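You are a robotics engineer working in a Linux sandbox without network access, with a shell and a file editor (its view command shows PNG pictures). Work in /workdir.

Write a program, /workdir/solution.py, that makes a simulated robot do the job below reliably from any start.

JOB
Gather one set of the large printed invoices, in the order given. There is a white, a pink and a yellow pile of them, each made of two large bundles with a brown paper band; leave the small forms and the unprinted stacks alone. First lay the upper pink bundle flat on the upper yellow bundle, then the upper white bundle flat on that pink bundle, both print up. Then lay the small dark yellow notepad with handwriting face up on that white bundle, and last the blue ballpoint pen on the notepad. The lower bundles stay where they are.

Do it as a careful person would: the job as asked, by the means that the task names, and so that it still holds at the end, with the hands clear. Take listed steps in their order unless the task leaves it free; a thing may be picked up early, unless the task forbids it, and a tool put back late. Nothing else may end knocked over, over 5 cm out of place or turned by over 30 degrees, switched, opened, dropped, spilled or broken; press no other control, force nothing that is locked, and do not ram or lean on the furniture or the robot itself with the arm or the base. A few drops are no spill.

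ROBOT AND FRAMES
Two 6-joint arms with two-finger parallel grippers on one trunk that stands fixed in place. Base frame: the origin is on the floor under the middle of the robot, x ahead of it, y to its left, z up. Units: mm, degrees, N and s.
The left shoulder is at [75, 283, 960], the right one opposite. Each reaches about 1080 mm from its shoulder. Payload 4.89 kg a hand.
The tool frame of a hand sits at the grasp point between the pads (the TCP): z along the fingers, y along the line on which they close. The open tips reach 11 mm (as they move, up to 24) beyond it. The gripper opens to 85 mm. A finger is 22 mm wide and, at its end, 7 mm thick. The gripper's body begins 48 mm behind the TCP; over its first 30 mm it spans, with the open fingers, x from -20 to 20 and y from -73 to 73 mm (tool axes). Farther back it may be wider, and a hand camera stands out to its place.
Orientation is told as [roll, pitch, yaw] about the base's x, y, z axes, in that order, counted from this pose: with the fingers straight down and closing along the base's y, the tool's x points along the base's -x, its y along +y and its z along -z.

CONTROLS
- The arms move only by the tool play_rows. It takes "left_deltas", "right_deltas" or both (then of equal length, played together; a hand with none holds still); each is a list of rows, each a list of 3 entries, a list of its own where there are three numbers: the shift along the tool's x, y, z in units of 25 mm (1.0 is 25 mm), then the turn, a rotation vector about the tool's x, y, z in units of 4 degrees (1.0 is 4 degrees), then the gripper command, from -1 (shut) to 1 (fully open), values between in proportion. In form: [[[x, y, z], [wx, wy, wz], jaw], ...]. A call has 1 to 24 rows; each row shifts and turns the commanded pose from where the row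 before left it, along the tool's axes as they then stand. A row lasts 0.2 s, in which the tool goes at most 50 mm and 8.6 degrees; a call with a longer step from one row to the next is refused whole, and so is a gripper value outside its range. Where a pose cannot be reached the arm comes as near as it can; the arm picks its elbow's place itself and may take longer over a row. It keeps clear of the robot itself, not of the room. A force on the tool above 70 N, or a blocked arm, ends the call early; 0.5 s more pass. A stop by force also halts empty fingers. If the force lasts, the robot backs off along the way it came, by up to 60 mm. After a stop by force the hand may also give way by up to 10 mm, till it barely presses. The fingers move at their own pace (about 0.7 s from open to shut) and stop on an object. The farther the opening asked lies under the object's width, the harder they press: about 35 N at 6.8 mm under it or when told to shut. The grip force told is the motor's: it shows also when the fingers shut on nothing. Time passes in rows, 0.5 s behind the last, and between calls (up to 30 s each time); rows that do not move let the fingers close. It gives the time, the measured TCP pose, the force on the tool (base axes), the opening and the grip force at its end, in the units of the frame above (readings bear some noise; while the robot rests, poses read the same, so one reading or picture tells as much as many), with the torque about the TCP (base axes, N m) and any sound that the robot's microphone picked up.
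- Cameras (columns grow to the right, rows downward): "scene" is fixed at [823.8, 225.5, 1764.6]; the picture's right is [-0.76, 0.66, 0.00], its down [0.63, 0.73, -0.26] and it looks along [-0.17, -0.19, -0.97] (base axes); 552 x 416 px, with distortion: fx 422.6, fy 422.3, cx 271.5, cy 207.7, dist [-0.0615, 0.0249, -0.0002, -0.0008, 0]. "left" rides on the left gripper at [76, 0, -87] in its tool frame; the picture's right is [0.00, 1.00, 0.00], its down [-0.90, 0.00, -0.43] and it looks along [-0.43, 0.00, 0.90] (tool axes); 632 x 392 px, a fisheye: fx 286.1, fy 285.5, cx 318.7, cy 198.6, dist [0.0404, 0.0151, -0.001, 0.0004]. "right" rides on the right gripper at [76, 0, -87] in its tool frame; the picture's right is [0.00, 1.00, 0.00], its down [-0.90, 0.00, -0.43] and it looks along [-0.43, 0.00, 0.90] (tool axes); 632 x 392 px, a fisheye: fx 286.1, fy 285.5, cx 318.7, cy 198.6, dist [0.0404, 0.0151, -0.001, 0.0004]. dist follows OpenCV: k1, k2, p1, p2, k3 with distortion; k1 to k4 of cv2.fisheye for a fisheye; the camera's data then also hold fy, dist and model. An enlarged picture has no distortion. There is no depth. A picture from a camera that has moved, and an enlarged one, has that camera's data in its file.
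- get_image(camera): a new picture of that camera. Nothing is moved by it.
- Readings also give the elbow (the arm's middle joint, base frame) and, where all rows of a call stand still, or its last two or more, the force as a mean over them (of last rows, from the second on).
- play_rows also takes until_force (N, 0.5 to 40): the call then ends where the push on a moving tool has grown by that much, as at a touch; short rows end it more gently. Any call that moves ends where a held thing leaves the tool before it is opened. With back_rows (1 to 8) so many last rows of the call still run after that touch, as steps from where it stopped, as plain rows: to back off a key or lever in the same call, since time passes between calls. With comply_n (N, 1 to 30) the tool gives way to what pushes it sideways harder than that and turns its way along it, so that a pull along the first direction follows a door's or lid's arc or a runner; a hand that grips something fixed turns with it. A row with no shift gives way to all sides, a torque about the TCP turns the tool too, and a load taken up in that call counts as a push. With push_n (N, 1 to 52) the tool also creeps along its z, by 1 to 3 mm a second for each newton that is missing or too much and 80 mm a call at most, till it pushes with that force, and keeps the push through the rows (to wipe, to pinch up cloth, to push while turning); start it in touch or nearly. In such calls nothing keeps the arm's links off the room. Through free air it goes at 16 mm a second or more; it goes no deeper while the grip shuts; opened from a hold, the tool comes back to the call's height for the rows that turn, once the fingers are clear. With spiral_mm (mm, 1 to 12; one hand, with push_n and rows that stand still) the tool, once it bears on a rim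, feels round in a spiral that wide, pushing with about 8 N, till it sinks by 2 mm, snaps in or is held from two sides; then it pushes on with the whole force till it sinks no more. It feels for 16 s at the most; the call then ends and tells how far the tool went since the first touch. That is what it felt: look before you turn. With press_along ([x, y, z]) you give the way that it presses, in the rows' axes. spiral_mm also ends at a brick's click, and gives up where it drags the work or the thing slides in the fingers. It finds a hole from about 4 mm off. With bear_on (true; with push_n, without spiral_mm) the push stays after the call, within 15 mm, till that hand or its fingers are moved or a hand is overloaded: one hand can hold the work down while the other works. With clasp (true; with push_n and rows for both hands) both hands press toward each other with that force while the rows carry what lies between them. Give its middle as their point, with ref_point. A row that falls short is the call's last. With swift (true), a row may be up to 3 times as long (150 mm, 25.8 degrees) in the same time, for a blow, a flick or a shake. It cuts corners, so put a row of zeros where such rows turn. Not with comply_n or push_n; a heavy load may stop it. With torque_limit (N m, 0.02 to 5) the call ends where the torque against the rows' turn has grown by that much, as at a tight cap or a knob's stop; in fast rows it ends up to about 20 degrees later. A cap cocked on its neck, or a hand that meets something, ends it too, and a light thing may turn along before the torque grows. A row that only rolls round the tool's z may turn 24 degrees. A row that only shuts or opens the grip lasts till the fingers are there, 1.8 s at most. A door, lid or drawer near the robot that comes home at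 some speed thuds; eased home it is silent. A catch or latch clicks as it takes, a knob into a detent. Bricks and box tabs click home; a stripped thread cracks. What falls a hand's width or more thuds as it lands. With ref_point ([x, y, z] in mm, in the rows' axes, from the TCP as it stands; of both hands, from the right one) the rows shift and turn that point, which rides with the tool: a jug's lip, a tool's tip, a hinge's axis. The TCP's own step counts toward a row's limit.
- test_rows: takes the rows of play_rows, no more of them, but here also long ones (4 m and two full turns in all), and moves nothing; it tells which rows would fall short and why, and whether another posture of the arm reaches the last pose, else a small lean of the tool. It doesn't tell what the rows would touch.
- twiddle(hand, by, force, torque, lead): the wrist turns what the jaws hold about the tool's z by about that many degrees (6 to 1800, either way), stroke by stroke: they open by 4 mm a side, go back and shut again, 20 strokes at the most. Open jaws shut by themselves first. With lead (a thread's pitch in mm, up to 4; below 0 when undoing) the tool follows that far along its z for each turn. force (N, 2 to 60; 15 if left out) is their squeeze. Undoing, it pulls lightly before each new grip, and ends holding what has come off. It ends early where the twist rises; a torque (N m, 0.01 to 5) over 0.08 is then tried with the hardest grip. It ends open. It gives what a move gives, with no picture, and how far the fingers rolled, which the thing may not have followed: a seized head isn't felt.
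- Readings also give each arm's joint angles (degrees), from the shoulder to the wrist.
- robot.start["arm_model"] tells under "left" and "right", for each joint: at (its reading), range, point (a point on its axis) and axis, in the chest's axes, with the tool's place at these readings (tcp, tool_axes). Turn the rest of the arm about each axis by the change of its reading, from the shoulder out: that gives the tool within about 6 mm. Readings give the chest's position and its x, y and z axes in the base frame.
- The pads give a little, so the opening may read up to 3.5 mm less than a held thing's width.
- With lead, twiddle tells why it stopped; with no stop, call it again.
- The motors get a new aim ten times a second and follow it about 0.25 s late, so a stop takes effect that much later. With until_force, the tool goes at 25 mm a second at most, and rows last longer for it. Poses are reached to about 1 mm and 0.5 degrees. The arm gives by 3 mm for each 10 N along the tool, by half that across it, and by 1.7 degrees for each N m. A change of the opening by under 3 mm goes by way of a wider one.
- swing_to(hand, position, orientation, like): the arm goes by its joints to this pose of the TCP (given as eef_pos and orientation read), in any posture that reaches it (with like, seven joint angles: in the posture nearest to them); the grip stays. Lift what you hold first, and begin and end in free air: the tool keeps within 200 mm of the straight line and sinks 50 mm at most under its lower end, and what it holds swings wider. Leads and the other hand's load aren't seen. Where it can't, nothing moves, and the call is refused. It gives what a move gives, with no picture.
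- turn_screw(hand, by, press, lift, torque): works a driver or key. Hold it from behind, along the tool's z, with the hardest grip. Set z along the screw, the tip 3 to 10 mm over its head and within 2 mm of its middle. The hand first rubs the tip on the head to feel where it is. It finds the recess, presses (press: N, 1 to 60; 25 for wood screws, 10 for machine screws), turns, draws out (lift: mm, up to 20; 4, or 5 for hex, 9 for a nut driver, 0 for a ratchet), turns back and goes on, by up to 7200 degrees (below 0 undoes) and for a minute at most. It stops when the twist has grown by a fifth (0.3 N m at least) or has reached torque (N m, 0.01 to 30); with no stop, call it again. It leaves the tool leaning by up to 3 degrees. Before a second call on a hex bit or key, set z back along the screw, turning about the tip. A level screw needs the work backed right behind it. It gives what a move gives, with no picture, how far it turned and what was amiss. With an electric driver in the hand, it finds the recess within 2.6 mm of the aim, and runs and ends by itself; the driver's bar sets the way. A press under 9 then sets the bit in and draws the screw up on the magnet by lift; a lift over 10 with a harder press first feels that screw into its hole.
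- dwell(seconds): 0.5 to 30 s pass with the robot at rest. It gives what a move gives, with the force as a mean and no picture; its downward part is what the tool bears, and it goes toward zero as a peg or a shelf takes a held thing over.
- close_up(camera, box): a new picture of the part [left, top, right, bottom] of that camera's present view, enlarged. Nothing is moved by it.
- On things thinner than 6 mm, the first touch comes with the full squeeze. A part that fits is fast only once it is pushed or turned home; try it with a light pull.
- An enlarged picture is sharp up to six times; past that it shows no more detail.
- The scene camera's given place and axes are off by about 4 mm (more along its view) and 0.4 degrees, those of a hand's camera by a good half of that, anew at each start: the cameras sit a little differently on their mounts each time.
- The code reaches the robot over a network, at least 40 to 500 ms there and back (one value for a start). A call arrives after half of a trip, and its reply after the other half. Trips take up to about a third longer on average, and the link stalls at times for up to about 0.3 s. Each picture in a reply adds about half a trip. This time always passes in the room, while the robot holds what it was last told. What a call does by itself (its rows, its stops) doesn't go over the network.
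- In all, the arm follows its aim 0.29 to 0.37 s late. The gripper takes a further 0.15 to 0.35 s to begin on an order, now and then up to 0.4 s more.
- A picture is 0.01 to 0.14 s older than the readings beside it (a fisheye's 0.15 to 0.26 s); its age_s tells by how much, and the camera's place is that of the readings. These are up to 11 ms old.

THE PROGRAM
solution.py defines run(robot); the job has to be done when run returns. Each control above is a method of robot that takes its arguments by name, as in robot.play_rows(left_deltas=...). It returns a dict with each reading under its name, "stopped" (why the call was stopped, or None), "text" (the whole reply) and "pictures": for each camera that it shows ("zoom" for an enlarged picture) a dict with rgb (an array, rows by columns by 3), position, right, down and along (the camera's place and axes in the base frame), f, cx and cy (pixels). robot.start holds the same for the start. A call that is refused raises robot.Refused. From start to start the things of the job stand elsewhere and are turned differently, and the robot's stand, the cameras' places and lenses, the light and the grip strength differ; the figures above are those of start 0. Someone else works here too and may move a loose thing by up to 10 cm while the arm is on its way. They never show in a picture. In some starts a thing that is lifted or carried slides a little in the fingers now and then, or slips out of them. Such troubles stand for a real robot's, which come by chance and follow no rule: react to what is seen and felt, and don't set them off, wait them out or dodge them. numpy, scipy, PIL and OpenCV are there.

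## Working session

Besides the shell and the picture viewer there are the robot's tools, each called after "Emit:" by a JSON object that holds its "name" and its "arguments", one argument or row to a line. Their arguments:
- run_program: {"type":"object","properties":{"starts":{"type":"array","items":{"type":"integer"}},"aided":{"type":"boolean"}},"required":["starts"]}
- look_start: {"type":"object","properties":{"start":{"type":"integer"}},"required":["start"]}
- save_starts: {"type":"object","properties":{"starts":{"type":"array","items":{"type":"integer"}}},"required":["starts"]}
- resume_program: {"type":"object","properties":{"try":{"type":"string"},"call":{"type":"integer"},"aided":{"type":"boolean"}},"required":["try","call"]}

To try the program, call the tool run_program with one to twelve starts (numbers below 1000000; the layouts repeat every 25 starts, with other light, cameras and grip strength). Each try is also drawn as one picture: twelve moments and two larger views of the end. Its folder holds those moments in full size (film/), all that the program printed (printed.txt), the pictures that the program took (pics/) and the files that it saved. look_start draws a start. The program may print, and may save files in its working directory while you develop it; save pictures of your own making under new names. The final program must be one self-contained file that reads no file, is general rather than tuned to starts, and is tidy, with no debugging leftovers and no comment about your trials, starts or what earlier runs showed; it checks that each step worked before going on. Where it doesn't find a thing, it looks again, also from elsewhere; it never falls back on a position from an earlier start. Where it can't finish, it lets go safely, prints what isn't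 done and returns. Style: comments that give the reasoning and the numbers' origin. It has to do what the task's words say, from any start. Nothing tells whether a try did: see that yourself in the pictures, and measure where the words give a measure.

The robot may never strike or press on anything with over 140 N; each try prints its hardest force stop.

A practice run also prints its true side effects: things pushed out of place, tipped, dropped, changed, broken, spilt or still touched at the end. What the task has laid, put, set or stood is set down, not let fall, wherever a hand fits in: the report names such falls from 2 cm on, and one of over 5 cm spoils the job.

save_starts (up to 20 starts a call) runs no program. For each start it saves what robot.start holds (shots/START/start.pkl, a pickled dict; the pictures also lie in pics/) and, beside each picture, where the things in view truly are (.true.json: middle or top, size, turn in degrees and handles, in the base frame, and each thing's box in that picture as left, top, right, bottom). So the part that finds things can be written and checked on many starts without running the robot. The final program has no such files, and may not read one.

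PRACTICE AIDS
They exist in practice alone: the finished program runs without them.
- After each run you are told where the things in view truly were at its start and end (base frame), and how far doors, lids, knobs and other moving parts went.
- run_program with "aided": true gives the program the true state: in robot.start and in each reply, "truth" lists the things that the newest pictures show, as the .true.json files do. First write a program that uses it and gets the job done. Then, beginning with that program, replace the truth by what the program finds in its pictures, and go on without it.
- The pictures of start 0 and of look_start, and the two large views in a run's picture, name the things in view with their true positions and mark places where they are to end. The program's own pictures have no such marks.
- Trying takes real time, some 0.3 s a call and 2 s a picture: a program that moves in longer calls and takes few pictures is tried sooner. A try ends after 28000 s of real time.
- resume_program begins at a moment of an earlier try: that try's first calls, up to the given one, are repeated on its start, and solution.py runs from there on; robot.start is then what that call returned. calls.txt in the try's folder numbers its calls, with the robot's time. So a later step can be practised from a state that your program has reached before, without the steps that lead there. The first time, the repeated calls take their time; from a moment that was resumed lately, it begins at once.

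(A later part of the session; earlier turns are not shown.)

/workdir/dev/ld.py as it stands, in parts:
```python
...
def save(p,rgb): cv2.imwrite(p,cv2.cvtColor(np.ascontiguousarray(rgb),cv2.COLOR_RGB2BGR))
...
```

Emit:
{"name": "run_program", "arguments": {
  "starts": [75,76,77,78,79,80,81,82,83,84]
}}

```text
start 75: the program ran to its end; ended at 445 s after 177 calls; force stops 0; side effects: none; picture: runs/025_start75/film.png
truly, at the start (base frame, mm): banded pink invoice bundle 01257 middle [696.0, 13.0, 777.0], turned -89.0 degrees; banded yellow invoice bundle 01257 middle [688.0, -263.0, 777.0], turned -96.0 degrees; banded white invoice bundle 01257 middle [702.0, 241.0, 778.0], turned -90.0 degrees; yellow notepad middle [925.0, 51.0, 842.0], turned -90.0 degrees; blue ballpoint pen middle [877.0, 245.0, 766.0], turned -85.0 degrees; banded white invoice bundle 01401 middle [700.0, 240.0, 766.0], turned -90.0 degrees; banded yellow invoice bundle 01401 middle [689.0, -262.0, 766.0], turned -96.0 degrees; small clear cup middle [922.0, 262.0, 778.0], turned -90.0 degrees; green rag middle [1006.0, 430.0, 776.0], its own corners [[907.0, 569.0, 763.0], [915.0, 296.0, 761.0], [1113.0, 316.0, 761.0], [1106.0, 559.0, 761.0]], 56% lying open; banded pink invoice bundle 01401 middle [698.0, 14.0, 766.0], turned -89.0 degrees; top small yellow form 01301 middle [935.0, 640.0, 773.0], its own corners [[828.0, 568.0, 773.0], [1044.0, 572.0, 773.0], [1042.0, 712.0, 773.0], [826.0, 708.0, 773.0]], 100% lying open; banded small yellow form stack middle [935.0, 640.0, 766.0], turned 1.0 degrees; gathered invoice stack middle [705.0, -518.0, 784.0], turned -96.0 degrees; face-down pink sheet 01248 middle [712.0, -524.0, 793.0], its own corners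 [[563.0, -618.0, 793.0], [583.0, -403.0, 793.0], [861.0, -430.0, 793.0], [840.0, -645.0, 793.0]], 100% lying open; gathered invoice stack middle [698.0, -512.0, 768.0], turned -97.0 degrees; grey rag middle [1032.0, 381.0, 762.0], its own corners [[950.0, 438.0, 761.0], [969.0, 303.0, 761.0], [1119.0, 325.0, 762.0], [1091.0, 461.0, 761.0]], 92% lying open
truly, at the end (base frame, mm): banded pink invoice bundle 01257 middle [689.0, -262.0, 788.0], turned -95.0 degrees; banded yellow invoice bundle 01257 middle [689.0, -263.0, 777.0], turned -95.0 degrees; banded white invoice bundle 01257 middle [690.0, -261.0, 800.0], turned -95.0 degrees; yellow notepad middle [685.0, -260.0, 809.0], turned -95.0 degrees; blue ballpoint pen middle [687.0, -261.0, 817.0], turned 85.0 degrees; blank white slip stack middle [672.0, -709.0, 776.0], turned -98.0 degrees; black rag middle [610.0, -828.0, 772.0], its own corners [[540.0, -875.0, 763.0], [681.0, -871.0, 764.0], [672.0, -780.0, 761.0], [537.0, -789.0, 757.0]], 66% lying open; banded white invoice bundle 01401 middle [700.0, 240.0, 766.0], turned -90.0 degrees; topmost face-down pink sheet 01250 middle [721.0, -620.0, 794.0], its own corners [[559.0, -691.0, 793.0], [612.0, -482.0, 795.0], [882.0, -549.0, 794.0], [830.0, -759.0, 790.0]], 100% lying open; face-down yellow sheet 01250 middle [720.0, -619.0, 794.0], its own corners [[559.0, -690.0, 793.0], [611.0, -481.0, 795.0], [882.0, -548.0, 794.0], [830.0, -758.0, 790.0]], 100% lying open; face-down white sheet 01250 middle [720.0, -618.0, 794.0], its own corners [[558.0, -689.0, 793.0], [611.0, -480.0, 794.0], [881.0, -547.0, 793.0], [829.0, -757.0, 789.0]], 100% lying open; face-down pink sheet 01249 middle [703.0, -553.0, 794.0], its own corners [[543.0, -627.0, 794.0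], [591.0, -417.0, 794.0], [863.0, -479.0, 794.0], [814.0, -690.0, 792.0]], 100% lying open; face-down white sheet 01249 middle [718.0, -580.0, 793.0], its own corners [[563.0, -665.0, 793.0], [597.0, -452.0, 793.0], [873.0, -495.0, 793.0], [839.0, -709.0, 791.0]], 100% lying open; face-down yellow sheet 01249 middle [716.0, -547.0, 794.0], its own corners [[556.0, -621.0, 794.0], [604.0, -411.0, 793.0], [876.0, -473.0, 793.0], [827.0, -684.0, 792.0]], 100% lying open; red rag middle [578.0, -933.0, 770.0], its own corners [[564.0, -862.0, 762.0], [569.0, -1004.0, 762.0], [598.0, -999.0, 765.0], [596.0, -867.0, 766.0]], 68% lying open; face-down pink sheet 01248 middle [712.0, -524.0, 793.0], its own corners [[563.0, -618.0, 793.0], [583.0, -403.0, 793.0], [861.0, -430.0, 793.0], [840.0, -645.0, 793.0]], 100% lying open
The set is gathered.

start 76: the program ran to its end; ended at 381 s after 172 calls; force stops 0; side effects: none; picture: runs/025_start76/film.png
truly, at the start (base frame, mm): banded pink invoice bundle 01257 middle [696.0, 13.0, 777.0], turned -89.0 degrees; banded yellow invoice bundle 01257 middle [688.0, -263.0, 777.0], turned -96.0 degrees; banded white invoice bundle 01257 middle [702.0, 241.0, 778.0], turned -90.0 degrees; yellow notepad middle [925.0, 51.0, 842.0], turned -90.0 degrees; blue ballpoint pen middle [935.0, 219.0, 766.0], turned -2.0 degrees; banded yellow invoice bundle 01401 middle [689.0, -262.0, 766.0], turned -96.0 degrees; face-down pink sheet 01248 middle [712.0, -524.0, 793.0], its own corners [[563.0, -618.0, 793.0], [583.0, -403.0, 793.0], [861.0, -430.0, 793.0], [840.0, -645.0, 793.0]], 100% lying open; gathered invoice stack middle [705.0, -518.0, 784.0], turned -96.0 degrees; gathered invoice stack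 middle [698.0, -512.0, 768.0], turned -97.0 degrees; face-down yellow sheet 01249 middle [716.0, -547.0, 794.0], its own corners [[556.0, -621.0, 794.0], [604.0, -411.0, 793.0], [876.0, -473.0, 793.0], [827.0, -684.0, 792.0]], 100% lying open; face-down pink sheet 01249 middle [703.0, -553.0, 794.0], its own corners [[543.0, -627.0, 794.0], [591.0, -417.0, 794.0], [863.0, -479.0, 794.0], [814.0, -690.0, 792.0]], 100% lying open; face-down white sheet 01249 middle [718.0, -580.0, 793.0], its own corners [[563.0, -665.0, 793.0], [597.0, -452.0, 793.0], [873.0, -495.0, 793.0], [839.0, -709.0, 791.0]], 100% lying open; banded white invoice bundle 01401 middle [700.0, 240.0, 766.0], turned -90.0 degrees; banded pink invoice bundle 01401 middle [698.0, 14.0, 766.0], turned -89.0 degrees; face-down white sheet 01250 middle [720.0, -618.0, 794.0], its own corners [[558.0, -689.0, 793.0], [611.0, -480.0, 794.0], [881.0, -547.0, 793.0], [829.0, -757.0, 789.0]], 100% lying open; face-down yellow sheet 01250 middle [720.0, -619.0, 794.0], its own corners [[559.0, -690.0, 793.0], [611.0, -481.0, 795.0], [882.0, -548.0, 794.0], [830.0, -758.0, 790.0]], 100% lying open
truly, at the end (base frame, mm): banded pink invoice bundle 01257 middle [690.0, -263.0, 788.0], turned -96.0 degrees; banded yellow invoice bundle 01257 middle [689.0, -263.0, 777.0], turned -95.0 degrees; banded white invoice bundle 01257 middle [692.0, -262.0, 800.0], turned -96.0 degrees; yellow notepad middle [695.0, -262.0, 809.0], turned -95.0 degrees; blue ballpoint pen middle [694.0, -261.0, 817.0], turned -95.0 degrees; blank white slip stack middle [672.0, -709.0, 776.0], turned -98.0 degrees; black rag middle [610.0, -828.0, 772.0], its own corners [[540.0, -875.0, 763.0], [681.0, -871.0, 764.0], [672.0,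 -780.0, 761.0], [537.0, -789.0, 757.0]], 66% lying open; banded white invoice bundle 01401 middle [700.0, 240.0, 766.0], turned -90.0 degrees; topmost face-down pink sheet 01250 middle [721.0, -620.0, 794.0], its own corners [[559.0, -691.0, 793.0], [612.0, -482.0, 795.0], [882.0, -549.0, 794.0], [830.0, -759.0, 790.0]], 100% lying open; face-down yellow sheet 01250 middle [720.0, -619.0, 794.0], its own corners [[559.0, -690.0, 793.0], [611.0, -481.0, 795.0], [882.0, -548.0, 794.0], [830.0, -758.0, 790.0]], 100% lying open; face-down white sheet 01250 middle [720.0, -618.0, 794.0], its own corners [[558.0, -689.0, 793.0], [611.0, -480.0, 794.0], [881.0, -547.0, 793.0], [829.0, -757.0, 789.0]], 100% lying open; face-down pink sheet 01249 middle [703.0, -553.0, 794.0], its own corners [[543.0, -627.0, 794.0], [591.0, -417.0, 794.0], [863.0, -479.0, 794.0], [814.0, -690.0, 792.0]], 100% lying open; face-down white sheet 01249 middle [718.0, -580.0, 793.0], its own corners [[563.0, -665.0, 793.0], [597.0, -452.0, 793.0], [873.0, -495.0, 793.0], [839.0, -709.0, 791.0]], 100% lying open; face-down yellow sheet 01249 middle [716.0, -547.0, 794.0], its own corners [[556.0, -621.0, 794.0], [604.0, -411.0, 793.0], [876.0, -473.0, 793.0], [827.0, -684.0, 792.0]], 100% lying open; red rag middle [578.0, -933.0, 770.0], its own corners [[564.0, -862.0, 762.0], [569.0, -1004.0, 762.0], [598.0, -999.0, 765.0], [596.0, -867.0, 766.0]], 68% lying open; face-down pink sheet 01248 middle [712.0, -524.0, 793.0], its own corners [[563.0, -618.0, 793.0], [583.0, -403.0, 793.0], [861.0, -430.0, 793.0], [840.0, -645.0, 793.0]], 100% lying open
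The set is gathered.

start 77: the program ran to its end; ended at 506 s after 201 calls; force stops 0; side effects: none; picture: runs/025_start77/film.png
truly, at the start (base frame, mm): banded pink invoice bundle 01257 middle [646.0, -37.0, 777.0], turned -89.0 degrees; banded yellow invoice bundle 01257 middle [638.0, -313.0, 777.0], turned -96.0 degrees; banded white invoice bundle 01257 middle [652.0, 191.0, 778.0], turned -90.0 degrees; yellow notepad middle [875.0, 1.0, 842.0], turned -90.0 degrees; blue ballpoint pen middle [879.0, 136.0, 766.0], turned 1.0 degrees; banded white invoice bundle 01401 middle [650.0, 190.0, 766.0], turned -90.0 degrees; banded yellow invoice bundle 01401 middle [639.0, -312.0, 766.0], turned -96.0 degrees; small clear cup middle [872.0, 212.0, 778.0], turned -90.0 degrees; banded pink invoice bundle 01401 middle [647.0, -36.0, 766.0], turned -89.0 degrees; green rag middle [956.0, 380.0, 776.0], its own corners [[857.0, 519.0, 763.0], [865.0, 246.0, 761.0], [1063.0, 266.0, 761.0], [1056.0, 509.0, 761.0]], 56% lying open; grey rag middle [982.0, 331.0, 762.0], its own corners [[900.0, 388.0, 761.0], [919.0, 253.0, 761.0], [1069.0, 275.0, 762.0], [1041.0, 411.0, 761.0]], 92% lying open
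truly, at the end (base frame, mm): banded pink invoice bundle 01257 middle [639.0, -311.0, 788.0], turned -96.0 degrees; banded yellow invoice bundle 01257 middle [639.0, -313.0, 777.0], turned -95.0 degrees; banded white invoice bundle 01257 middle [639.0, -312.0, 800.0], turned -95.0 degrees; yellow notepad middle [631.0, -313.0, 809.0], turned -97.0 degrees; blue ballpoint pen middle [631.0, -314.0, 816.0], turned -97.0 degrees; blank white slip stack middle [622.0, -759.0, 776.0], turned -98.0 degrees; topmost face-down pink sheet 01250 middle [671.0, -670.0, 794.0], its own corners [[509.0, -741.0, 793.0], [562.0, -532.0, 795.0], [832.0, -599.0, 794.0], [780.0, -809.0, 790.0]], 100% lying open; face-down yellow sheet 01250 middle [670.0, -669.0, 794.0], its own corners [[509.0, -740.0, 793.0], [561.0, -531.0, 795.0], [832.0, -598.0, 794.0], [780.0, -808.0, 790.0]], 100% lying open; face-down white sheet 01250 middle [670.0, -668.0, 794.0], its own corners [[508.0, -739.0, 793.0], [561.0, -530.0, 794.0], [831.0, -597.0, 793.0], [779.0, -807.0, 789.0]], 100% lying open; face-down pink sheet 01249 middle [653.0, -603.0, 794.0], its own corners [[493.0, -677.0, 794.0], [541.0, -467.0, 794.0], [813.0, -529.0, 794.0], [764.0, -740.0, 792.0]], 100% lying open; face-down white sheet 01249 middle [668.0, -630.0, 793.0], its own corners [[513.0, -715.0, 793.0], [547.0, -502.0, 793.0], [823.0, -545.0, 793.0], [789.0, -759.0, 791.0]], 100% lying open; face-down yellow sheet 01249 middle [666.0, -597.0, 794.0], its own corners [[506.0, -671.0, 794.0], [554.0, -461.0, 793.0], [826.0, -523.0, 793.0], [777.0, -734.0, 792.0]], 100% lying open; face-down pink sheet 01248 middle [662.0, -574.0, 793.0], its own corners [[513.0, -668.0, 793.0], [533.0, -453.0, 793.0], [811.0, -480.0, 793.0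], [790.0, -695.0, 793.0]], 100% lying open; gathered invoice stack middle [655.0, -568.0, 784.0], turned -96.0 degrees; black rag middle [560.0, -878.0, 772.0], its own corners [[490.0, -925.0, 763.0], [631.0, -921.0, 764.0], [622.0, -830.0, 761.0], [487.0, -839.0, 757.0]], 66% lying open; banded white invoice bundle 01401 middle [650.0, 190.0, 766.0], turned -90.0 degrees
The set is gathered.

start 78: the program ran to its end; ended at 466 s after 190 calls; force stops 0; side effects: none; picture: runs/025_start78/film.png
truly, at the start (base frame, mm): banded pink invoice bundle 01257 middle [696.0, 63.0, 777.0], turned -89.0 degrees; banded yellow invoice bundle 01257 middle [688.0, -213.0, 777.0], turned -96.0 degrees; banded white invoice bundle 01257 middle [702.0, 291.0, 778.0], turned -90.0 degrees; yellow notepad middle [925.0, 101.0, 842.0], turned -90.0 degrees; blue ballpoint pen middle [860.0, 227.0, 766.0], turned -90.0 degrees; banded white invoice bundle 01401 middle [700.0, 290.0, 766.0], turned -90.0 degrees; banded yellow invoice bundle 01401 middle [689.0, -212.0, 766.0], turned -96.0 degrees; banded pink invoice bundle 01401 middle [698.0, 64.0, 766.0], turned -89.0 degrees; small clear cup middle [922.0, 312.0, 778.0], turned -90.0 degrees
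truly, at the end (base frame, mm): banded pink invoice bundle 01257 middle [689.0, -215.0, 788.0], turned -95.0 degrees; banded yellow invoice bundle 01257 middle [689.0, -213.0, 777.0], turned -95.0 degrees; banded white invoice bundle 01257 middle [687.0, -215.0, 800.0], turned -95.0 degrees; yellow notepad middle [688.0, -217.0, 809.0], turned -96.0 degrees; blue ballpoint pen middle [688.0, -215.0, 816.0], turned -94.0 degrees; black rag middle [610.0, -778.0, 772.0], its own corners [[541.0, -825.0, 763.0], [681.0, -821.0, 764.0], [672.0, -730.0, 761.0], [537.0, -739.0, 757.0]], 66% lying open; banded white invoice bundle 01401 middle [700.0, 290.0, 766.0], turned -90.0 degrees; blank white slip stack middle [672.0, -659.0, 776.0], turned -98.0 degrees; red rag middle [578.0, -883.0, 770.0], its own corners [[564.0, -812.0, 762.0], [569.0, -954.0, 762.0], [598.0, -949.0, 765.0], [597.0, -817.0, 766.0]], 68% lying open; topmost face-down pink sheet 01250 middle [721.0, -570.0, 794.0], its own corners [[559.0, -641.0, 793.0], [612.0, -432.0, 795.0], [882.0, -499.0, 794.0], [830.0, -709.0, 790.0]], 100% lying open; face-down yellow sheet 01250 middle [720.0, -569.0, 794.0], its own corners [[559.0, -640.0, 793.0], [611.0, -431.0, 795.0], [882.0, -498.0, 794.0], [830.0, -708.0, 790.0]], 100% lying open; face-down white sheet 01250 middle [720.0, -568.0, 794.0], its own corners [[558.0, -639.0, 793.0], [611.0, -430.0, 794.0], [881.0, -497.0, 793.0], [829.0, -707.0, 789.0]], 100% lying open; face-down white sheet 01249 middle [718.0, -530.0, 793.0], its own corners [[563.0, -615.0, 793.0], [597.0, -402.0, 793.0], [873.0, -445.0, 793.0], [839.0, -659.0, 791.0]], 100% lying open; face-down pink sheet 01249 middle [703.0, -503.0, 794.0], its own corners [[543.0, -577.0, 794.0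], [591.0, -367.0, 794.0], [863.0, -429.0, 794.0], [814.0, -640.0, 792.0]], 100% lying open; paper clip middle [723.0, -790.0, 761.0], turned -150.0 degrees; flowered rag middle [652.0, -897.0, 759.0], its own corners [[613.0, -813.0, 767.0], [608.0, -946.0, 707.0], [685.0, -944.0, 698.0], [686.0, -813.0, 763.0]], 55% lying open
The set is gathered.

start 79: the program ran to its end; ended at 396 s after 177 calls; force stops 0; side effects: none; picture: runs/025_start79/film.png
truly, at the start (base frame, mm): banded pink invoice bundle 01257 middle [696.0, -37.0, 777.0], turned -89.0 degrees; banded yellow invoice bundle 01257 middle [688.0, -313.0, 777.0], turned -96.0 degrees; banded white invoice bundle 01257 middle [702.0, 191.0, 778.0], turned -90.0 degrees; yellow notepad middle [925.0, 1.0, 842.0], turned -90.0 degrees; blue ballpoint pen middle [936.0, 151.0, 766.0], turned -8.0 degrees; banded yellow invoice bundle 01401 middle [689.0, -312.0, 766.0], turned -96.0 degrees; banded white invoice bundle 01401 middle [700.0, 190.0, 766.0], turned -90.0 degrees; banded pink invoice bundle 01401 middle [697.0, -36.0, 766.0], turned -89.0 degrees; gathered invoice stack middle [705.0, -568.0, 784.0], turned -96.0 degrees; face-down pink sheet 01248 middle [712.0, -574.0, 793.0], its own corners [[563.0, -668.0, 793.0], [583.0, -453.0, 793.0], [861.0, -480.0, 793.0], [840.0, -695.0, 793.0]], 100% lying open; gathered invoice stack middle [698.0, -562.0, 768.0], turned -97.0 degrees; small clear cup middle [922.0, 212.0, 778.0], turned -90.0 degrees; face-down yellow sheet 01249 middle [716.0, -597.0, 794.0], its own corners [[556.0, -671.0, 794.0], [604.0, -461.0, 793.0], [876.0, -523.0, 793.0], [827.0, -734.0, 792.0]], 100% lying open; face-down pink sheet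 01249 middle [703.0, -603.0, 794.0], its own corners [[543.0, -677.0, 794.0], [591.0, -467.0, 794.0], [863.0, -529.0, 794.0], [814.0, -740.0, 792.0]], 100% lying open; face-down white sheet 01249 middle [718.0, -630.0, 793.0], its own corners [[563.0, -715.0, 793.0], [597.0, -502.0, 793.0], [873.0, -545.0, 793.0], [839.0, -759.0, 791.0]], 100% lying open; grey card box lid middle [998.0, -144.0, 809.0], turned -91.0 degrees
truly, at the end (base frame, mm): banded pink invoice bundle 01257 middle [690.0, -313.0, 788.0], turned -96.0 degrees; banded yellow invoice bundle 01257 middle [689.0, -313.0, 777.0], turned -95.0 degrees; banded white invoice bundle 01257 middle [690.0, -312.0, 800.0], turned -96.0 degrees; yellow notepad middle [691.0, -312.0, 809.0], turned -96.0 degrees; blue ballpoint pen middle [690.0, -316.0, 817.0], turned -96.0 degrees; blank white slip stack middle [672.0, -759.0, 776.0], turned -98.0 degrees; face-down pink sheet 01249 middle [703.0, -603.0, 794.0], its own corners [[543.0, -677.0, 794.0], [591.0, -467.0, 794.0], [863.0, -529.0, 794.0], [814.0, -740.0, 792.0]], 100% lying open; topmost face-down pink sheet 01250 middle [721.0, -670.0, 794.0], its own corners [[559.0, -741.0, 793.0], [612.0, -532.0, 795.0], [882.0, -599.0, 794.0], [830.0, -809.0, 790.0]], 100% lying open; face-down yellow sheet 01250 middle [720.0, -669.0, 794.0], its own corners [[559.0, -740.0, 793.0], [611.0, -531.0, 795.0], [882.0, -598.0, 794.0], [830.0, -808.0, 790.0]], 100% lying open; face-down white sheet 01250 middle [720.0, -668.0, 794.0], its own corners [[558.0, -739.0, 793.0], [611.0, -530.0, 794.0], [881.0, -597.0, 793.0], [829.0, -807.0, 789.0]], 100% lying open; face-down white sheet 01249 middle [718.0, -630.0, 793.0], its own corners [[563.0, -715.0,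 793.0], [597.0, -502.0, 793.0], [873.0, -545.0, 793.0], [839.0, -759.0, 791.0]], 100% lying open; black rag middle [610.0, -878.0, 772.0], its own corners [[540.0, -925.0, 763.0], [681.0, -921.0, 764.0], [672.0, -830.0, 761.0], [537.0, -839.0, 757.0]], 66% lying open; face-down yellow sheet 01249 middle [716.0, -597.0, 794.0], its own corners [[556.0, -671.0, 794.0], [604.0, -461.0, 793.0], [876.0, -523.0, 793.0], [827.0, -734.0, 792.0]], 100% lying open; banded white invoice bundle 01401 middle [700.0, 190.0, 766.0], turned -90.0 degrees; face-down pink sheet 01248 middle [712.0, -574.0, 793.0], its own corners [[563.0, -668.0, 793.0], [583.0, -453.0, 793.0], [861.0, -480.0, 793.0], [840.0, -695.0, 793.0]], 100% lying open; gathered invoice stack middle [705.0, -568.0, 784.0], turned -96.0 degrees
the right hand did not get to [805. 428. 961.] (out of reach)
The set is gathered.

start 80: the program ran to its end; ended at 404 s after 177 calls; force stops 0; side effects: none; picture: runs/025_start80/film.png
truly, at the start (base frame, mm): banded pink invoice bundle 01257 middle [696.0, 13.0, 777.0], turned -89.0 degrees; banded yellow invoice bundle 01257 middle [688.0, -263.0, 777.0], turned -96.0 degrees; banded white invoice bundle 01257 middle [702.0, 241.0, 778.0], turned -90.0 degrees; yellow notepad middle [925.0, 51.0, 842.0], turned -90.0 degrees; blue ballpoint pen middle [943.0, 213.0, 766.0], turned -3.0 degrees; banded white invoice bundle 01401 middle [700.0, 240.0, 766.0], turned -90.0 degrees; banded yellow invoice bundle 01401 middle [689.0, -262.0, 766.0], turned -96.0 degrees; banded pink invoice bundle 01401 middle [698.0, 14.0, 766.0], turned -89.0 degrees; small clear cup middle [922.0, 262.0, 778.0], turned -90.0 degrees
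truly, at the end (base frame, mm): banded pink invoice bundle 01257 middle [689.0, -263.0, 788.0], turned -95.0 degrees; banded yellow invoice bundle 01257 middle [689.0, -263.0, 777.0], turned -95.0 degrees; banded white invoice bundle 01257 middle [689.0, -261.0, 800.0], turned -95.0 degrees; yellow notepad middle [695.0, -261.0, 809.0], turned -95.0 degrees; blue ballpoint pen middle [695.0, -263.0, 817.0], turned -94.0 degrees; blank white slip stack middle [672.0, -709.0, 776.0], turned -98.0 degrees; black rag middle [610.0, -828.0, 772.0], its own corners [[540.0, -875.0, 763.0], [681.0, -871.0, 764.0], [672.0, -780.0, 761.0], [537.0, -789.0, 757.0]], 66% lying open; banded white invoice bundle 01401 middle [700.0, 240.0, 766.0], turned -90.0 degrees; topmost face-down pink sheet 01250 middle [721.0, -620.0, 794.0], its own corners [[559.0, -691.0, 793.0], [612.0, -482.0, 795.0], [882.0, -549.0, 794.0], [830.0, -759.0, 790.0]], 100% lying open; face-down yellow sheet 01250 middle [720.0, -619.0, 794.0], its own corners [[559.0, -690.0, 793.0], [611.0, -481.0, 795.0], [882.0, -548.0, 794.0], [830.0, -758.0, 790.0]], 100% lying open; face-down white sheet 01250 middle [720.0, -618.0, 794.0], its own corners [[558.0, -689.0, 793.0], [611.0, -480.0, 794.0], [881.0, -547.0, 793.0], [829.0, -757.0, 789.0]], 100% lying open; face-down pink sheet 01249 middle [703.0, -553.0, 794.0], its own corners [[543.0, -627.0, 794.0], [591.0, -417.0, 794.0], [863.0, -479.0, 794.0], [814.0, -690.0, 792.0]], 100% lying open; face-down white sheet 01249 middle [718.0, -580.0, 793.0], its own corners [[563.0, -665.0, 793.0], [597.0, -452.0, 793.0], [873.0, -495.0, 793.0], [839.0, -709.0, 791.0]], 100% lying open; face-down yellow sheet 01249 middle [716.0, -547.0, 794.0], its own corners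 [[556.0, -621.0, 794.0], [604.0, -411.0, 793.0], [876.0, -473.0, 793.0], [827.0, -684.0, 792.0]], 100% lying open; red rag middle [578.0, -933.0, 770.0], its own corners [[564.0, -862.0, 762.0], [569.0, -1004.0, 762.0], [598.0, -999.0, 765.0], [596.0, -867.0, 766.0]], 68% lying open; face-down pink sheet 01248 middle [712.0, -524.0, 793.0], its own corners [[563.0, -618.0, 793.0], [583.0, -403.0, 793.0], [861.0, -430.0, 793.0], [840.0, -645.0, 793.0]], 100% lying open
The set is gathered.

start 81: the program ran to its end; ended at 783 s after 308 calls; force stops 0; side effects: gathered sheet was pushed out of place; gathered sheet was pushed out of place; picture: runs/025_start81/film.png
truly, at the start (base frame, mm): banded pink invoice bundle 01257 middle [646.0, 63.0, 777.0], turned -89.0 degrees; banded yellow invoice bundle 01257 middle [638.0, -213.0, 777.0], turned -96.0 degrees; banded white invoice bundle 01257 middle [652.0, 291.0, 778.0], turned -90.0 degrees; yellow notepad middle [875.0, 101.0, 842.0], turned -90.0 degrees; blue ballpoint pen middle [823.0, 212.0, 766.0], turned -106.0 degrees; banded yellow invoice bundle 01401 middle [639.0, -212.0, 766.0], turned -96.0 degrees; banded white invoice bundle 01401 middle [650.0, 290.0, 766.0], turned -90.0 degrees; banded pink invoice bundle 01401 middle [648.0, 64.0, 766.0], turned -89.0 degrees; face-down pink sheet 01248 middle [662.0, -474.0, 793.0], its own corners [[513.0, -568.0, 793.0], [533.0, -353.0, 793.0], [811.0, -380.0, 793.0], [790.0, -595.0, 793.0]], 100% lying open; gathered invoice stack middle [655.0, -468.0, 784.0], turned -96.0 degrees; gathered invoice stack middle [648.0, -462.0, 768.0], turned -97.0 degrees; face-down yellow sheet 01249 middle [666.0, -497.0, 794.0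], its own corners [[506.0, -571.0, 794.0], [554.0, -361.0, 793.0], [826.0, -423.0, 793.0], [777.0, -634.0, 792.0]], 100% lying open; face-down pink sheet 01249 middle [653.0, -503.0, 794.0], its own corners [[493.0, -577.0, 794.0], [541.0, -367.0, 794.0], [813.0, -429.0, 794.0], [764.0, -640.0, 792.0]], 100% lying open; small clear cup middle [872.0, 312.0, 778.0], turned -90.0 degrees; grey card box lid middle [948.0, -44.0, 809.0], turned -91.0 degrees; face-down white sheet 01249 middle [668.0, -530.0, 793.0], its own corners [[513.0, -615.0, 793.0], [547.0, -402.0, 793.0], [823.0, -445.0, 793.0], [789.0, -659.0, 791.0]], 100% lying open
truly, at the end (base frame, mm): banded pink invoice bundle 01257 middle [638.0, -216.0, 788.0], turned -96.0 degrees; banded yellow invoice bundle 01257 middle [639.0, -213.0, 777.0], turned -95.0 degrees; banded white invoice bundle 01257 middle [618.0, -389.0, 800.0], turned -97.0 degrees; yellow notepad middle [618.0, -389.0, 809.0], turned -98.0 degrees; blue ballpoint pen middle [639.0, -213.0, 800.0], turned -96.0 degrees; gathered invoice stack middle [655.0, -468.0, 784.0], turned -96.0 degrees; gathered invoice stack middle [648.0, -462.0, 768.0], turned -97.0 degrees; face-down pink sheet 01248 middle [656.0, -549.0, 793.0], its own corners [[509.0, -648.0, 793.0], [524.0, -432.0, 793.0], [802.0, -450.0, 793.0], [788.0, -666.0, 789.0]], 100% lying open; banded yellow invoice bundle 01401 middle [639.0, -212.0, 766.0], turned -95.0 degrees; face-down yellow sheet 01249 middle [660.0, -573.0, 793.0], its own corners [[502.0, -652.0, 793.0], [544.0, -440.0, 793.0], [818.0, -495.0, 793.0], [776.0, -706.0, 788.0]], 100% lying open; face-down pink sheet 01249 middle [647.0, -583.0, 794.0], its own corners [[489.0, -662.0, 793.0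], [531.0, -450.0, 794.0], [805.0, -505.0, 794.0], [763.0, -716.0, 789.0]], 100% lying open; face-down white sheet 01249 middle [663.0, -606.0, 793.0], its own corners [[511.0, -695.0, 793.0], [539.0, -481.0, 793.0], [815.0, -516.0, 793.0], [788.0, -730.0, 785.0]], 100% lying open; face-down white sheet 01250 middle [666.0, -649.0, 793.0], its own corners [[507.0, -726.0, 792.0], [552.0, -515.0, 795.0], [825.0, -573.0, 793.0], [779.0, -784.0, 781.0]], 100% lying open; face-down yellow sheet 01250 middle [667.0, -650.0, 793.0], its own corners [[508.0, -727.0, 793.0], [553.0, -515.0, 795.0], [826.0, -574.0, 793.0], [780.0, -785.0, 781.0]], 100% lying open; topmost face-down pink sheet 01250 middle [667.0, -651.0, 794.0], its own corners [[508.0, -727.0, 793.0], [553.0, -516.0, 795.0], [826.0, -574.0, 793.0], [780.0, -785.0, 782.0]], 100% lying open
the pen does not lie on the notepad
the pen is not in the hand
the pen is not in the hand
the pen is not in the hand
the pen is not in the hand
the pen is not in the hand
the pen is not in the hand
the pen is not in the hand
Stopped: no success in 8 attempts. Not done: pen on notepad

start 82: the program ran to its end; ended at 416 s after 187 calls; force stops 0; side effects: none; picture: runs/025_start82/film.png
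truly, at the start (base frame, mm): banded pink invoice bundle 01257 middle [746.0, -37.0, 777.0], turned -89.0 degrees; banded yellow invoice bundle 01257 middle [738.0, -313.0, 777.0], turned -96.0 degrees; banded white invoice bundle 01257 middle [752.0, 191.0, 778.0], turned -90.0 degrees; yellow notepad middle [975.0, 1.0, 842.0], turned -90.0 degrees; blue ballpoint pen middle [975.0, 134.0, 766.0], turned -180.0 degrees; banded white invoice bundle 01401 middle [750.0, 190.0, 766.0], turned -90.0 degrees; banded yellow invoice bundle 01401 middle [739.0, -312.0, 766.0], turned -96.0 degrees; gathered invoice stack middle [755.0, -568.0, 784.0], turned -96.0 degrees; face-down pink sheet 01248 middle [762.0, -574.0, 793.0], its own corners [[613.0, -668.0, 793.0], [633.0, -453.0, 793.0], [911.0, -480.0, 793.0], [890.0, -695.0, 793.0]], 100% lying open; gathered invoice stack middle [748.0, -562.0, 768.0], turned -97.0 degrees; small clear cup middle [972.0, 212.0, 778.0], turned -90.0 degrees; banded pink invoice bundle 01401 middle [747.0, -36.0, 766.0], turned -89.0 degrees; face-down pink sheet 01249 middle [753.0, -603.0, 794.0], its own corners [[593.0, -677.0, 794.0], [641.0, -467.0, 794.0], [913.0, -529.0, 794.0], [864.0, -740.0, 792.0]], 100% lying open; face-down yellow sheet 01249 middle [766.0, -597.0, 794.0], its own corners [[606.0, -671.0, 794.0], [654.0, -461.0, 793.0], [926.0, -523.0, 793.0], [877.0, -734.0, 792.0]], 100% lying open; face-down white sheet 01249 middle [768.0, -630.0, 793.0], its own corners [[613.0, -715.0, 793.0], [647.0, -502.0, 793.0], [923.0, -545.0, 793.0], [889.0, -759.0, 791.0]], 100% lying open; green rag middle [1056.0, 380.0, 776.0], its own corners [[957.0, 519.0, 763.0], [965.0, 246.0, 761.0], [1163.0, 266.0, 761.0], [1156.0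, 509.0, 761.0]], 56% lying open
truly, at the end (base frame, mm): banded pink invoice bundle 01257 middle [741.0, -314.0, 788.0], turned -96.0 degrees; banded yellow invoice bundle 01257 middle [739.0, -313.0, 777.0], turned -95.0 degrees; banded white invoice bundle 01257 middle [740.0, -314.0, 800.0], turned -97.0 degrees; yellow notepad middle [740.0, -315.0, 809.0], turned -96.0 degrees; blue ballpoint pen middle [739.0, -313.0, 816.0], turned 84.0 degrees; blank white slip stack middle [722.0, -759.0, 776.0], turned -98.0 degrees; black rag middle [660.0, -878.0, 772.0], its own corners [[590.0, -925.0, 763.0], [731.0, -921.0, 764.0], [722.0, -830.0, 761.0], [587.0, -839.0, 757.0]], 66% lying open; face-down pink sheet 01249 middle [753.0, -603.0, 794.0], its own corners [[593.0, -677.0, 794.0], [641.0, -467.0, 794.0], [913.0, -529.0, 794.0], [864.0, -740.0, 792.0]], 100% lying open; face-down white sheet 01250 middle [770.0, -668.0, 794.0], its own corners [[608.0, -739.0, 793.0], [661.0, -530.0, 794.0], [931.0, -597.0, 793.0], [879.0, -807.0, 789.0]], 100% lying open; face-down yellow sheet 01250 middle [770.0, -669.0, 794.0], its own corners [[609.0, -740.0, 793.0], [661.0, -531.0, 795.0], [932.0, -598.0, 794.0], [880.0, -808.0, 790.0]], 100% lying open; topmost face-down pink sheet 01250 middle [771.0, -670.0, 794.0], its own corners [[609.0, -741.0, 793.0], [662.0, -532.0, 795.0], [932.0, -599.0, 794.0], [880.0, -809.0, 790.0]], 100% lying open; banded white invoice bundle 01401 middle [750.0, 190.0, 766.0], turned -90.0 degrees; face-down white sheet 01249 middle [768.0, -630.0, 793.0], its own corners [[613.0, -715.0, 793.0], [647.0, -502.0, 793.0], [923.0, -545.0, 793.0], [889.0, -759.0, 791.0]], 100% lying open; face-down yellow sheet 01249 middle [766.0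, -597.0, 794.0], its own corners [[606.0, -671.0, 794.0], [654.0, -461.0, 793.0], [926.0, -523.0, 793.0], [877.0, -734.0, 792.0]], 100% lying open; face-down pink sheet 01248 middle [762.0, -574.0, 793.0], its own corners [[613.0, -668.0, 793.0], [633.0, -453.0, 793.0], [911.0, -480.0, 793.0], [890.0, -695.0, 793.0]], 100% lying open; gathered invoice stack middle [755.0, -568.0, 784.0], turned -96.0 degrees
The set is gathered.

start 83: the program ran to its end; ended at 429 s after 174 calls; force stops 0; side effects: none; picture: runs/025_start83/film.png
truly, at the start (base frame, mm): banded pink invoice bundle 01257 middle [746.0, 13.0, 777.0], turned -89.0 degrees; banded yellow invoice bundle 01257 middle [738.0, -263.0, 777.0], turned -96.0 degrees; banded white invoice bundle 01257 middle [752.0, 241.0, 778.0], turned -90.0 degrees; yellow notepad middle [975.0, 51.0, 842.0], turned -90.0 degrees; blue ballpoint pen middle [923.0, 256.0, 766.0], turned -90.0 degrees; banded white invoice bundle 01401 middle [750.0, 240.0, 766.0], turned -90.0 degrees; banded yellow invoice bundle 01401 middle [739.0, -262.0, 766.0], turned -96.0 degrees; banded pink invoice bundle 01401 middle [748.0, 14.0, 766.0], turned -89.0 degrees; gathered invoice stack middle [755.0, -518.0, 784.0], turned -96.0 degrees; gathered invoice stack middle [748.0, -512.0, 768.0], turned -97.0 degrees; face-down pink sheet 01248 middle [762.0, -524.0, 793.0], its own corners [[613.0, -618.0, 793.0], [633.0, -403.0, 793.0], [911.0, -430.0, 793.0], [890.0, -645.0, 793.0]], 100% lying open
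truly, at the end (base frame, mm): banded pink invoice bundle 01257 middle [739.0, -263.0, 788.0], turned -96.0 degrees; banded yellow invoice bundle 01257 middle [739.0, -263.0, 777.0], turned -95.0 degrees; banded white invoice bundle 01257 middle [740.0, -261.0, 800.0], turned -96.0 degrees; yellow notepad middle [735.0, -259.0, 809.0], turned -94.0 degrees; blue ballpoint pen middle [732.0, -257.0, 817.0], turned 87.0 degrees; black rag middle [660.0, -828.0, 772.0], its own corners [[590.0, -875.0, 763.0], [731.0, -871.0, 764.0], [722.0, -780.0, 761.0], [587.0, -789.0, 757.0]], 66% lying open; banded white invoice bundle 01401 middle [750.0, 240.0, 766.0], turned -90.0 degrees; blank white slip stack middle [722.0, -709.0, 776.0], turned -98.0 degrees; topmost face-down pink sheet 01250 middle [771.0, -620.0, 794.0], its own corners [[609.0, -691.0, 793.0], [662.0, -482.0, 795.0], [932.0, -549.0, 794.0], [880.0, -759.0, 790.0]], 100% lying open; face-down yellow sheet 01250 middle [770.0, -619.0, 794.0], its own corners [[609.0, -690.0, 793.0], [661.0, -481.0, 795.0], [932.0, -548.0, 794.0], [880.0, -758.0, 790.0]], 100% lying open; face-down white sheet 01250 middle [770.0, -618.0, 794.0], its own corners [[608.0, -689.0, 793.0], [661.0, -480.0, 794.0], [931.0, -547.0, 793.0], [879.0, -757.0, 789.0]], 100% lying open; red rag middle [628.0, -933.0, 770.0], its own corners [[614.0, -862.0, 762.0], [619.0, -1004.0, 762.0], [648.0, -999.0, 765.0], [646.0, -867.0, 766.0]], 68% lying open; face-down pink sheet 01249 middle [753.0, -553.0, 794.0], its own corners [[593.0, -627.0, 794.0], [641.0, -417.0, 794.0], [913.0, -479.0, 794.0], [864.0, -690.0, 792.0]], 100% lying open; face-down white sheet 01249 middle [768.0, -580.0, 793.0], its own corners [[613.0, -665.0, 793.0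], [647.0, -452.0, 793.0], [923.0, -495.0, 793.0], [889.0, -709.0, 791.0]], 100% lying open
The set is gathered.

start 84: the program ran to its end; ended at 474 s after 186 calls; force stops 0; side effects: none; picture: runs/025_start84/film.png
truly, at the start (base frame, mm): banded pink invoice bundle 01257 middle [696.0, 13.0, 777.0], turned -89.0 degrees; banded yellow invoice bundle 01257 middle [688.0, -263.0, 777.0], turned -96.0 degrees; banded white invoice bundle 01257 middle [702.0, 241.0, 778.0], turned -90.0 degrees; yellow notepad middle [925.0, 51.0, 842.0], turned -90.0 degrees; blue ballpoint pen middle [927.0, 184.0, 766.0], turned 178.0 degrees; banded yellow invoice bundle 01401 middle [689.0, -262.0, 766.0], turned -96.0 degrees; banded white invoice bundle 01401 middle [700.0, 240.0, 766.0], turned -90.0 degrees; banded pink invoice bundle 01401 middle [698.0, 14.0, 766.0], turned -89.0 degrees; gathered invoice stack middle [705.0, -518.0, 784.0], turned -96.0 degrees; gathered invoice stack middle [698.0, -512.0, 768.0], turned -97.0 degrees; face-down pink sheet 01248 middle [712.0, -524.0, 793.0], its own corners [[563.0, -618.0, 793.0], [583.0, -403.0, 793.0], [861.0, -430.0, 793.0], [840.0, -645.0, 793.0]], 100% lying open; face-down yellow sheet 01249 middle [716.0, -547.0, 794.0], its own corners [[556.0, -621.0, 794.0], [604.0, -411.0, 793.0], [876.0, -473.0, 793.0], [827.0, -684.0, 792.0]], 100% lying open; face-down pink sheet 01249 middle [703.0, -553.0, 794.0], its own corners [[543.0, -627.0, 794.0], [591.0, -417.0, 794.0], [863.0, -479.0, 794.0], [814.0, -690.0, 792.0]], 100% lying open
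truly, at the end (base frame, mm): banded pink invoice bundle 01257 middle [690.0, -262.0, 788.0], turned -96.0 degrees; banded yellow invoice bundle 01257 middle [689.0, -263.0, 777.0], turned -95.0 degrees; banded white invoice bundle 01257 middle [692.0, -261.0, 800.0], turned -96.0 degrees; yellow notepad middle [694.0, -262.0, 809.0], turned -95.0 degrees; blue ballpoint pen middle [696.0, -261.0, 816.0], turned 87.0 degrees; blank white slip stack middle [672.0, -709.0, 776.0], turned -98.0 degrees; black rag middle [610.0, -828.0, 772.0], its own corners [[540.0, -875.0, 763.0], [681.0, -871.0, 764.0], [672.0, -780.0, 761.0], [537.0, -789.0, 757.0]], 66% lying open; banded white invoice bundle 01401 middle [700.0, 240.0, 766.0], turned -90.0 degrees; topmost face-down pink sheet 01250 middle [721.0, -620.0, 794.0], its own corners [[559.0, -691.0, 793.0], [612.0, -482.0, 795.0], [882.0, -549.0, 794.0], [830.0, -759.0, 790.0]], 100% lying open; face-down yellow sheet 01250 middle [720.0, -619.0, 794.0], its own corners [[559.0, -690.0, 793.0], [611.0, -481.0, 795.0], [882.0, -548.0, 794.0], [830.0, -758.0, 790.0]], 100% lying open; face-down white sheet 01250 middle [720.0, -618.0, 794.0], its own corners [[558.0, -689.0, 793.0], [611.0, -480.0, 794.0], [881.0, -547.0, 793.0], [829.0, -757.0, 789.0]], 100% lying open; face-down pink sheet 01249 middle [703.0, -553.0, 794.0], its own corners [[543.0, -627.0, 794.0], [591.0, -417.0, 794.0], [863.0, -479.0, 794.0], [814.0, -690.0, 792.0]], 100% lying open; face-down white sheet 01249 middle [718.0, -580.0, 793.0], its own corners [[563.0, -665.0, 793.0], [597.0, -452.0, 793.0], [873.0, -495.0, 793.0], [839.0, -709.0, 791.0]], 100% lying open; face-down yellow sheet 01249 middle [716.0, -547.0, 794.0], its own corners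 [[556.0, -621.0, 794.0], [604.0, -411.0, 793.0], [876.0, -473.0, 793.0], [827.0, -684.0, 792.0]], 100% lying open; red rag middle [578.0, -933.0, 770.0], its own corners [[564.0, -862.0, 762.0], [569.0, -1004.0, 762.0], [598.0, -999.0, 765.0], [596.0, -867.0, 766.0]], 68% lying open; face-down pink sheet 01248 middle [712.0, -524.0, 793.0], its own corners [[563.0, -618.0, 793.0], [583.0, -403.0, 793.0], [861.0, -430.0, 793.0], [840.0, -645.0, 793.0]], 100% lying open
The set is gathered.
```

View /workdir/runs/025_start81/film.png

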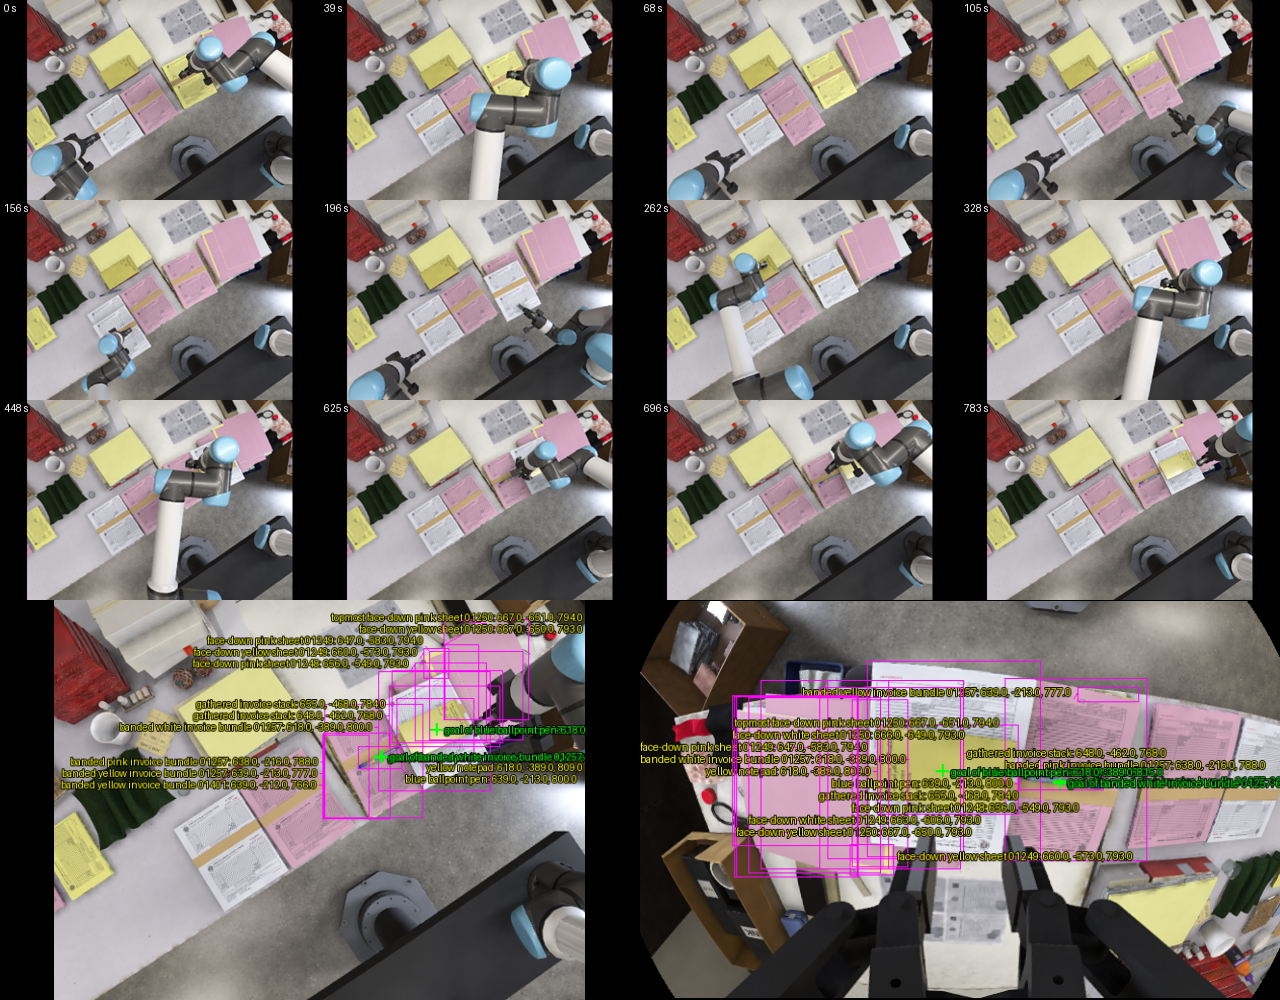

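```bash
cd /workdir; head -3 runs/025_start81/calls.txt; awk '{printf "%s:%s:%s ",$1,$2,substr($4,1,4)}' runs/025_start81/calls.txt | fold -w 220 | head -16; ls runs/025_start81/pics | grep png | tr '\n' ' '; ls runs/025_start81 runs/025_start81/film
```

```text
1 1.9 s play_rows
2 6.0 s play_rows
3 10.8 s play_rows
1:1.9:play 2:6.0:play 3:10.8:play 4:11.3:get_ 5:17.2:play 6:17.7:get_ 7:22.8:play 8:27.6:swin 9:31.3:play 10:31.8:get_ 11:35.2:play 12:35.7:get_ 13:39.5:play 14:39.9:get_ 15:43.6:play 16:44.1:get_ 17:48.0:play 18:49.5:pl
ay 19:52.1:play 20:52.7:get_ 21:57.7:play 22:59.9:play 23:62.9:play 24:63.4:get_ 25:67.2:play 26:67.8:test 27:68.3:test 28:74.2:play 29:75.7:play 30:79.0:play 31:81.8:play 32:84.9:play 33:87.3:play 34:88.8:play 35:93.2:p
lay 36:95.0:play 37:96.5:play 38:98.8:play 39:101.5:play 40:105.2:play 41:109.9:play 42:114.1:play 43:115.5:play 44:116.2:get_ 45:120.2:play 46:121.6:play 47:124.6:play 48:125.1:get_ 49:129.7:play 50:131.7:play 51:133.2:
play 52:136.7:play 53:137.1:get_ 54:141.8:play 55:142.3:get_ 56:146.0:play 57:147.6:play 58:150.4:play 59:150.9:get_ 60:155.8:play 61:158.0:play 62:159.5:play 63:162.6:play 64:163.2:get_ 65:165.9:play 66:166.4:test 67:16
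6.9:test 68:167.4:test 69:173.3:play 70:175.3:play 71:176.8:play 72:180.0:play 73:182.7:play 74:185.6:play 75:188.2:play 76:189.8:play 77:195.7:play 78:197.6:play 79:199.4:play 80:201.1:play 81:203.5:play 82:206.2:play 8
3:210.0:play 84:214.7:play 85:218.8:play 86:219.3:get_ 87:223.1:play 88:224.6:play 89:227.4:play 90:228.0:get_ 91:232.5:play 92:234.6:play 93:236.1:play 94:239.4:play 95:239.9:get_ 96:244.7:play 97:246.2:play 98:246.7:ge
t_ 99:252.1:play 100:252.6:get_ 101:257.8:play 102:259.3:play 103:262.1:play 104:262.6:get_ 105:265.7:play 106:267.8:play 107:270.7:play 108:271.2:get_ 109:278.1:play 110:278.6:test 111:279.0:test 112:279.4:test 113:285.
4:play 114:286.9:play 115:289.8:play 116:291.3:play 117:294.0:play 118:296.6:play 119:298.2:play 120:304.1:play 121:305.6:play 122:308.9:play 123:310.4:play 124:312.8:play 125:315.7:play 126:319.2:play 127:323.8:play 128
:328.1:play 129:328.6:get_ 130:332.5:play 131:334.1:play 132:336.8:play 133:337.3:get_ 134:343.4:play 135:345.7:play 136:347.8:play 137:350.7:play 138:351.2:get_ 139:356.4:play 140:358.1:play 141:358.7:get_ 142:365.4:pla
y 143:366.0:get_ 144:368.6:play 145:369.1:get_ 146:373.8:play 147:374.3:get_ 148:380.6:play 149:381.9:play 150:382.4:get_ 151:384.1:test 152:390.0:play 153:391.4:play 154:392.8:play 155:398.5:play 156:401.2:play 157:404.
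6:play 158:410.5:play 159:412.1:play 160:414.0:play 161:416.6:play 162:419.3:play 163:424.5:play 164:425.0:get_ 165:427.6:play 166:428.1:get_ 167:431.6:play 168:432.2:get_ 169:435.1:play 170:439.8:play 171:441.7:play 172
:443.6:play 173:447.9:play 174:448.4:get_ 175:451.0:play 176:455.8:swin 177:461.5:play 178:465.4:play 179:465.8:get_ 180:470.6:play 181:471.1:get_ 182:477.3:play 183:478.5:play 184:479.1:get_ 185:481.1:test 186:487.1:pla
y 187:488.6:play 188:490.9:play 189:493.5:play 190:495.5:play 191:497.4:play 192:500.3:play 193:503.0:play 194:507.0:play 195:509.6:play 196:510.1:get_ 197:512.6:play 198:513.1:get_ 199:518.0:play 200:518.5:get_ 201:524.
8:play 202:526.0:play 203:526.5:get_ 204:528.7:test 205:531.0:play 206:532.6:play 207:534.9:play 208:537.7:play 209:539.7:play 210:541.7:play 211:544.4:play 212:547.0:play 213:551.1:play 214:553.6:play 215:554.1:get_ 216
:556.9:play 217:557.4:get_ 218:562.3:play 219:562.8:get_ 220:569.2:play 221:570.4:play 222:570.9:get_ 223:573.1:test 224:579.1:play 225:580.7:play 226:582.9:play 227:585.6:play 228:587.5:play 229:589.3:play 230:592.7:pla
y 231:595.5:play 232:599.4:play 233:601.9:play 234:602.5:get_ 235:605.2:play 236:605.7:get_ 237:610.3:play 238:610.8:get_ 239:617.1:play 240:618.4:play 241:619.0:get_ 242:620.9:test 243:623.4:play 244:624.9:play 245:627.
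000_left.png 000_right.png 000_scene.png 005_scene.png 008_left.png 014_left.png 016_left.png 019_left.png 021_left.png 026_left.png 032_left.png 060_left.png 065_left.png 072_left.png 074_left.png 079_left.png 085_left.png 113_left.png 117_left.png 123_left.png 127_scene.png 129_left.png 134_left.png 138_left.png 163_left.png 167_left.png 173_left.png 176_scene.png 178_left.png 180_left.png 182_left.png 186_left.png 202_left.png 204_left.png 206_left.png 213_left.png 218_right.png 220_right.png 224_right.png 237_right.png 239_right.png 241_right.png 244_right.png 257_right.png 259_right.png 262_right.png 265_right.png 278_right.png 280_right.png 282_right.png 285_right.png 298_right.png 300_right.png 302_right.png 306_right.png 318_right.png 321_right.png 323_right.png 326_right.png 339_right.png 341_right.png 343_right.png 346_right.png runs/025_start81:
calls.txt
film
film.png
pics
printed.txt
solution.py

runs/025_start81/film:
00_0s.png
01_39s.png
02_68s.png
03_105s.png
04_156s.png
05_196s.png
06_262s.png
07_328s.png
08_448s.png
09_625s.png
10_696s.png
11_783s.png
```

```bash
cd /workdir; python - <<'E'
from PIL import Image,ImageDraw
ns=['163_left','167_left','173_left','176_scene','178_left','202_left','204_left','206_left','213_left']
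W=Image.new('RGB',(632*3,416*3))
for i,n in enumerate(ns):
    im=Image.open(f'runs/025_start81/pics/{n}.png').convert('RGB'); ImageDraw.Draw(im).text((5,5),n,fill=(255,0,0)); W.paste(im,(632*(i%3),416*(i//3)))
W.save('/tmp/t1.png')
E
```

```text
(no output)
```

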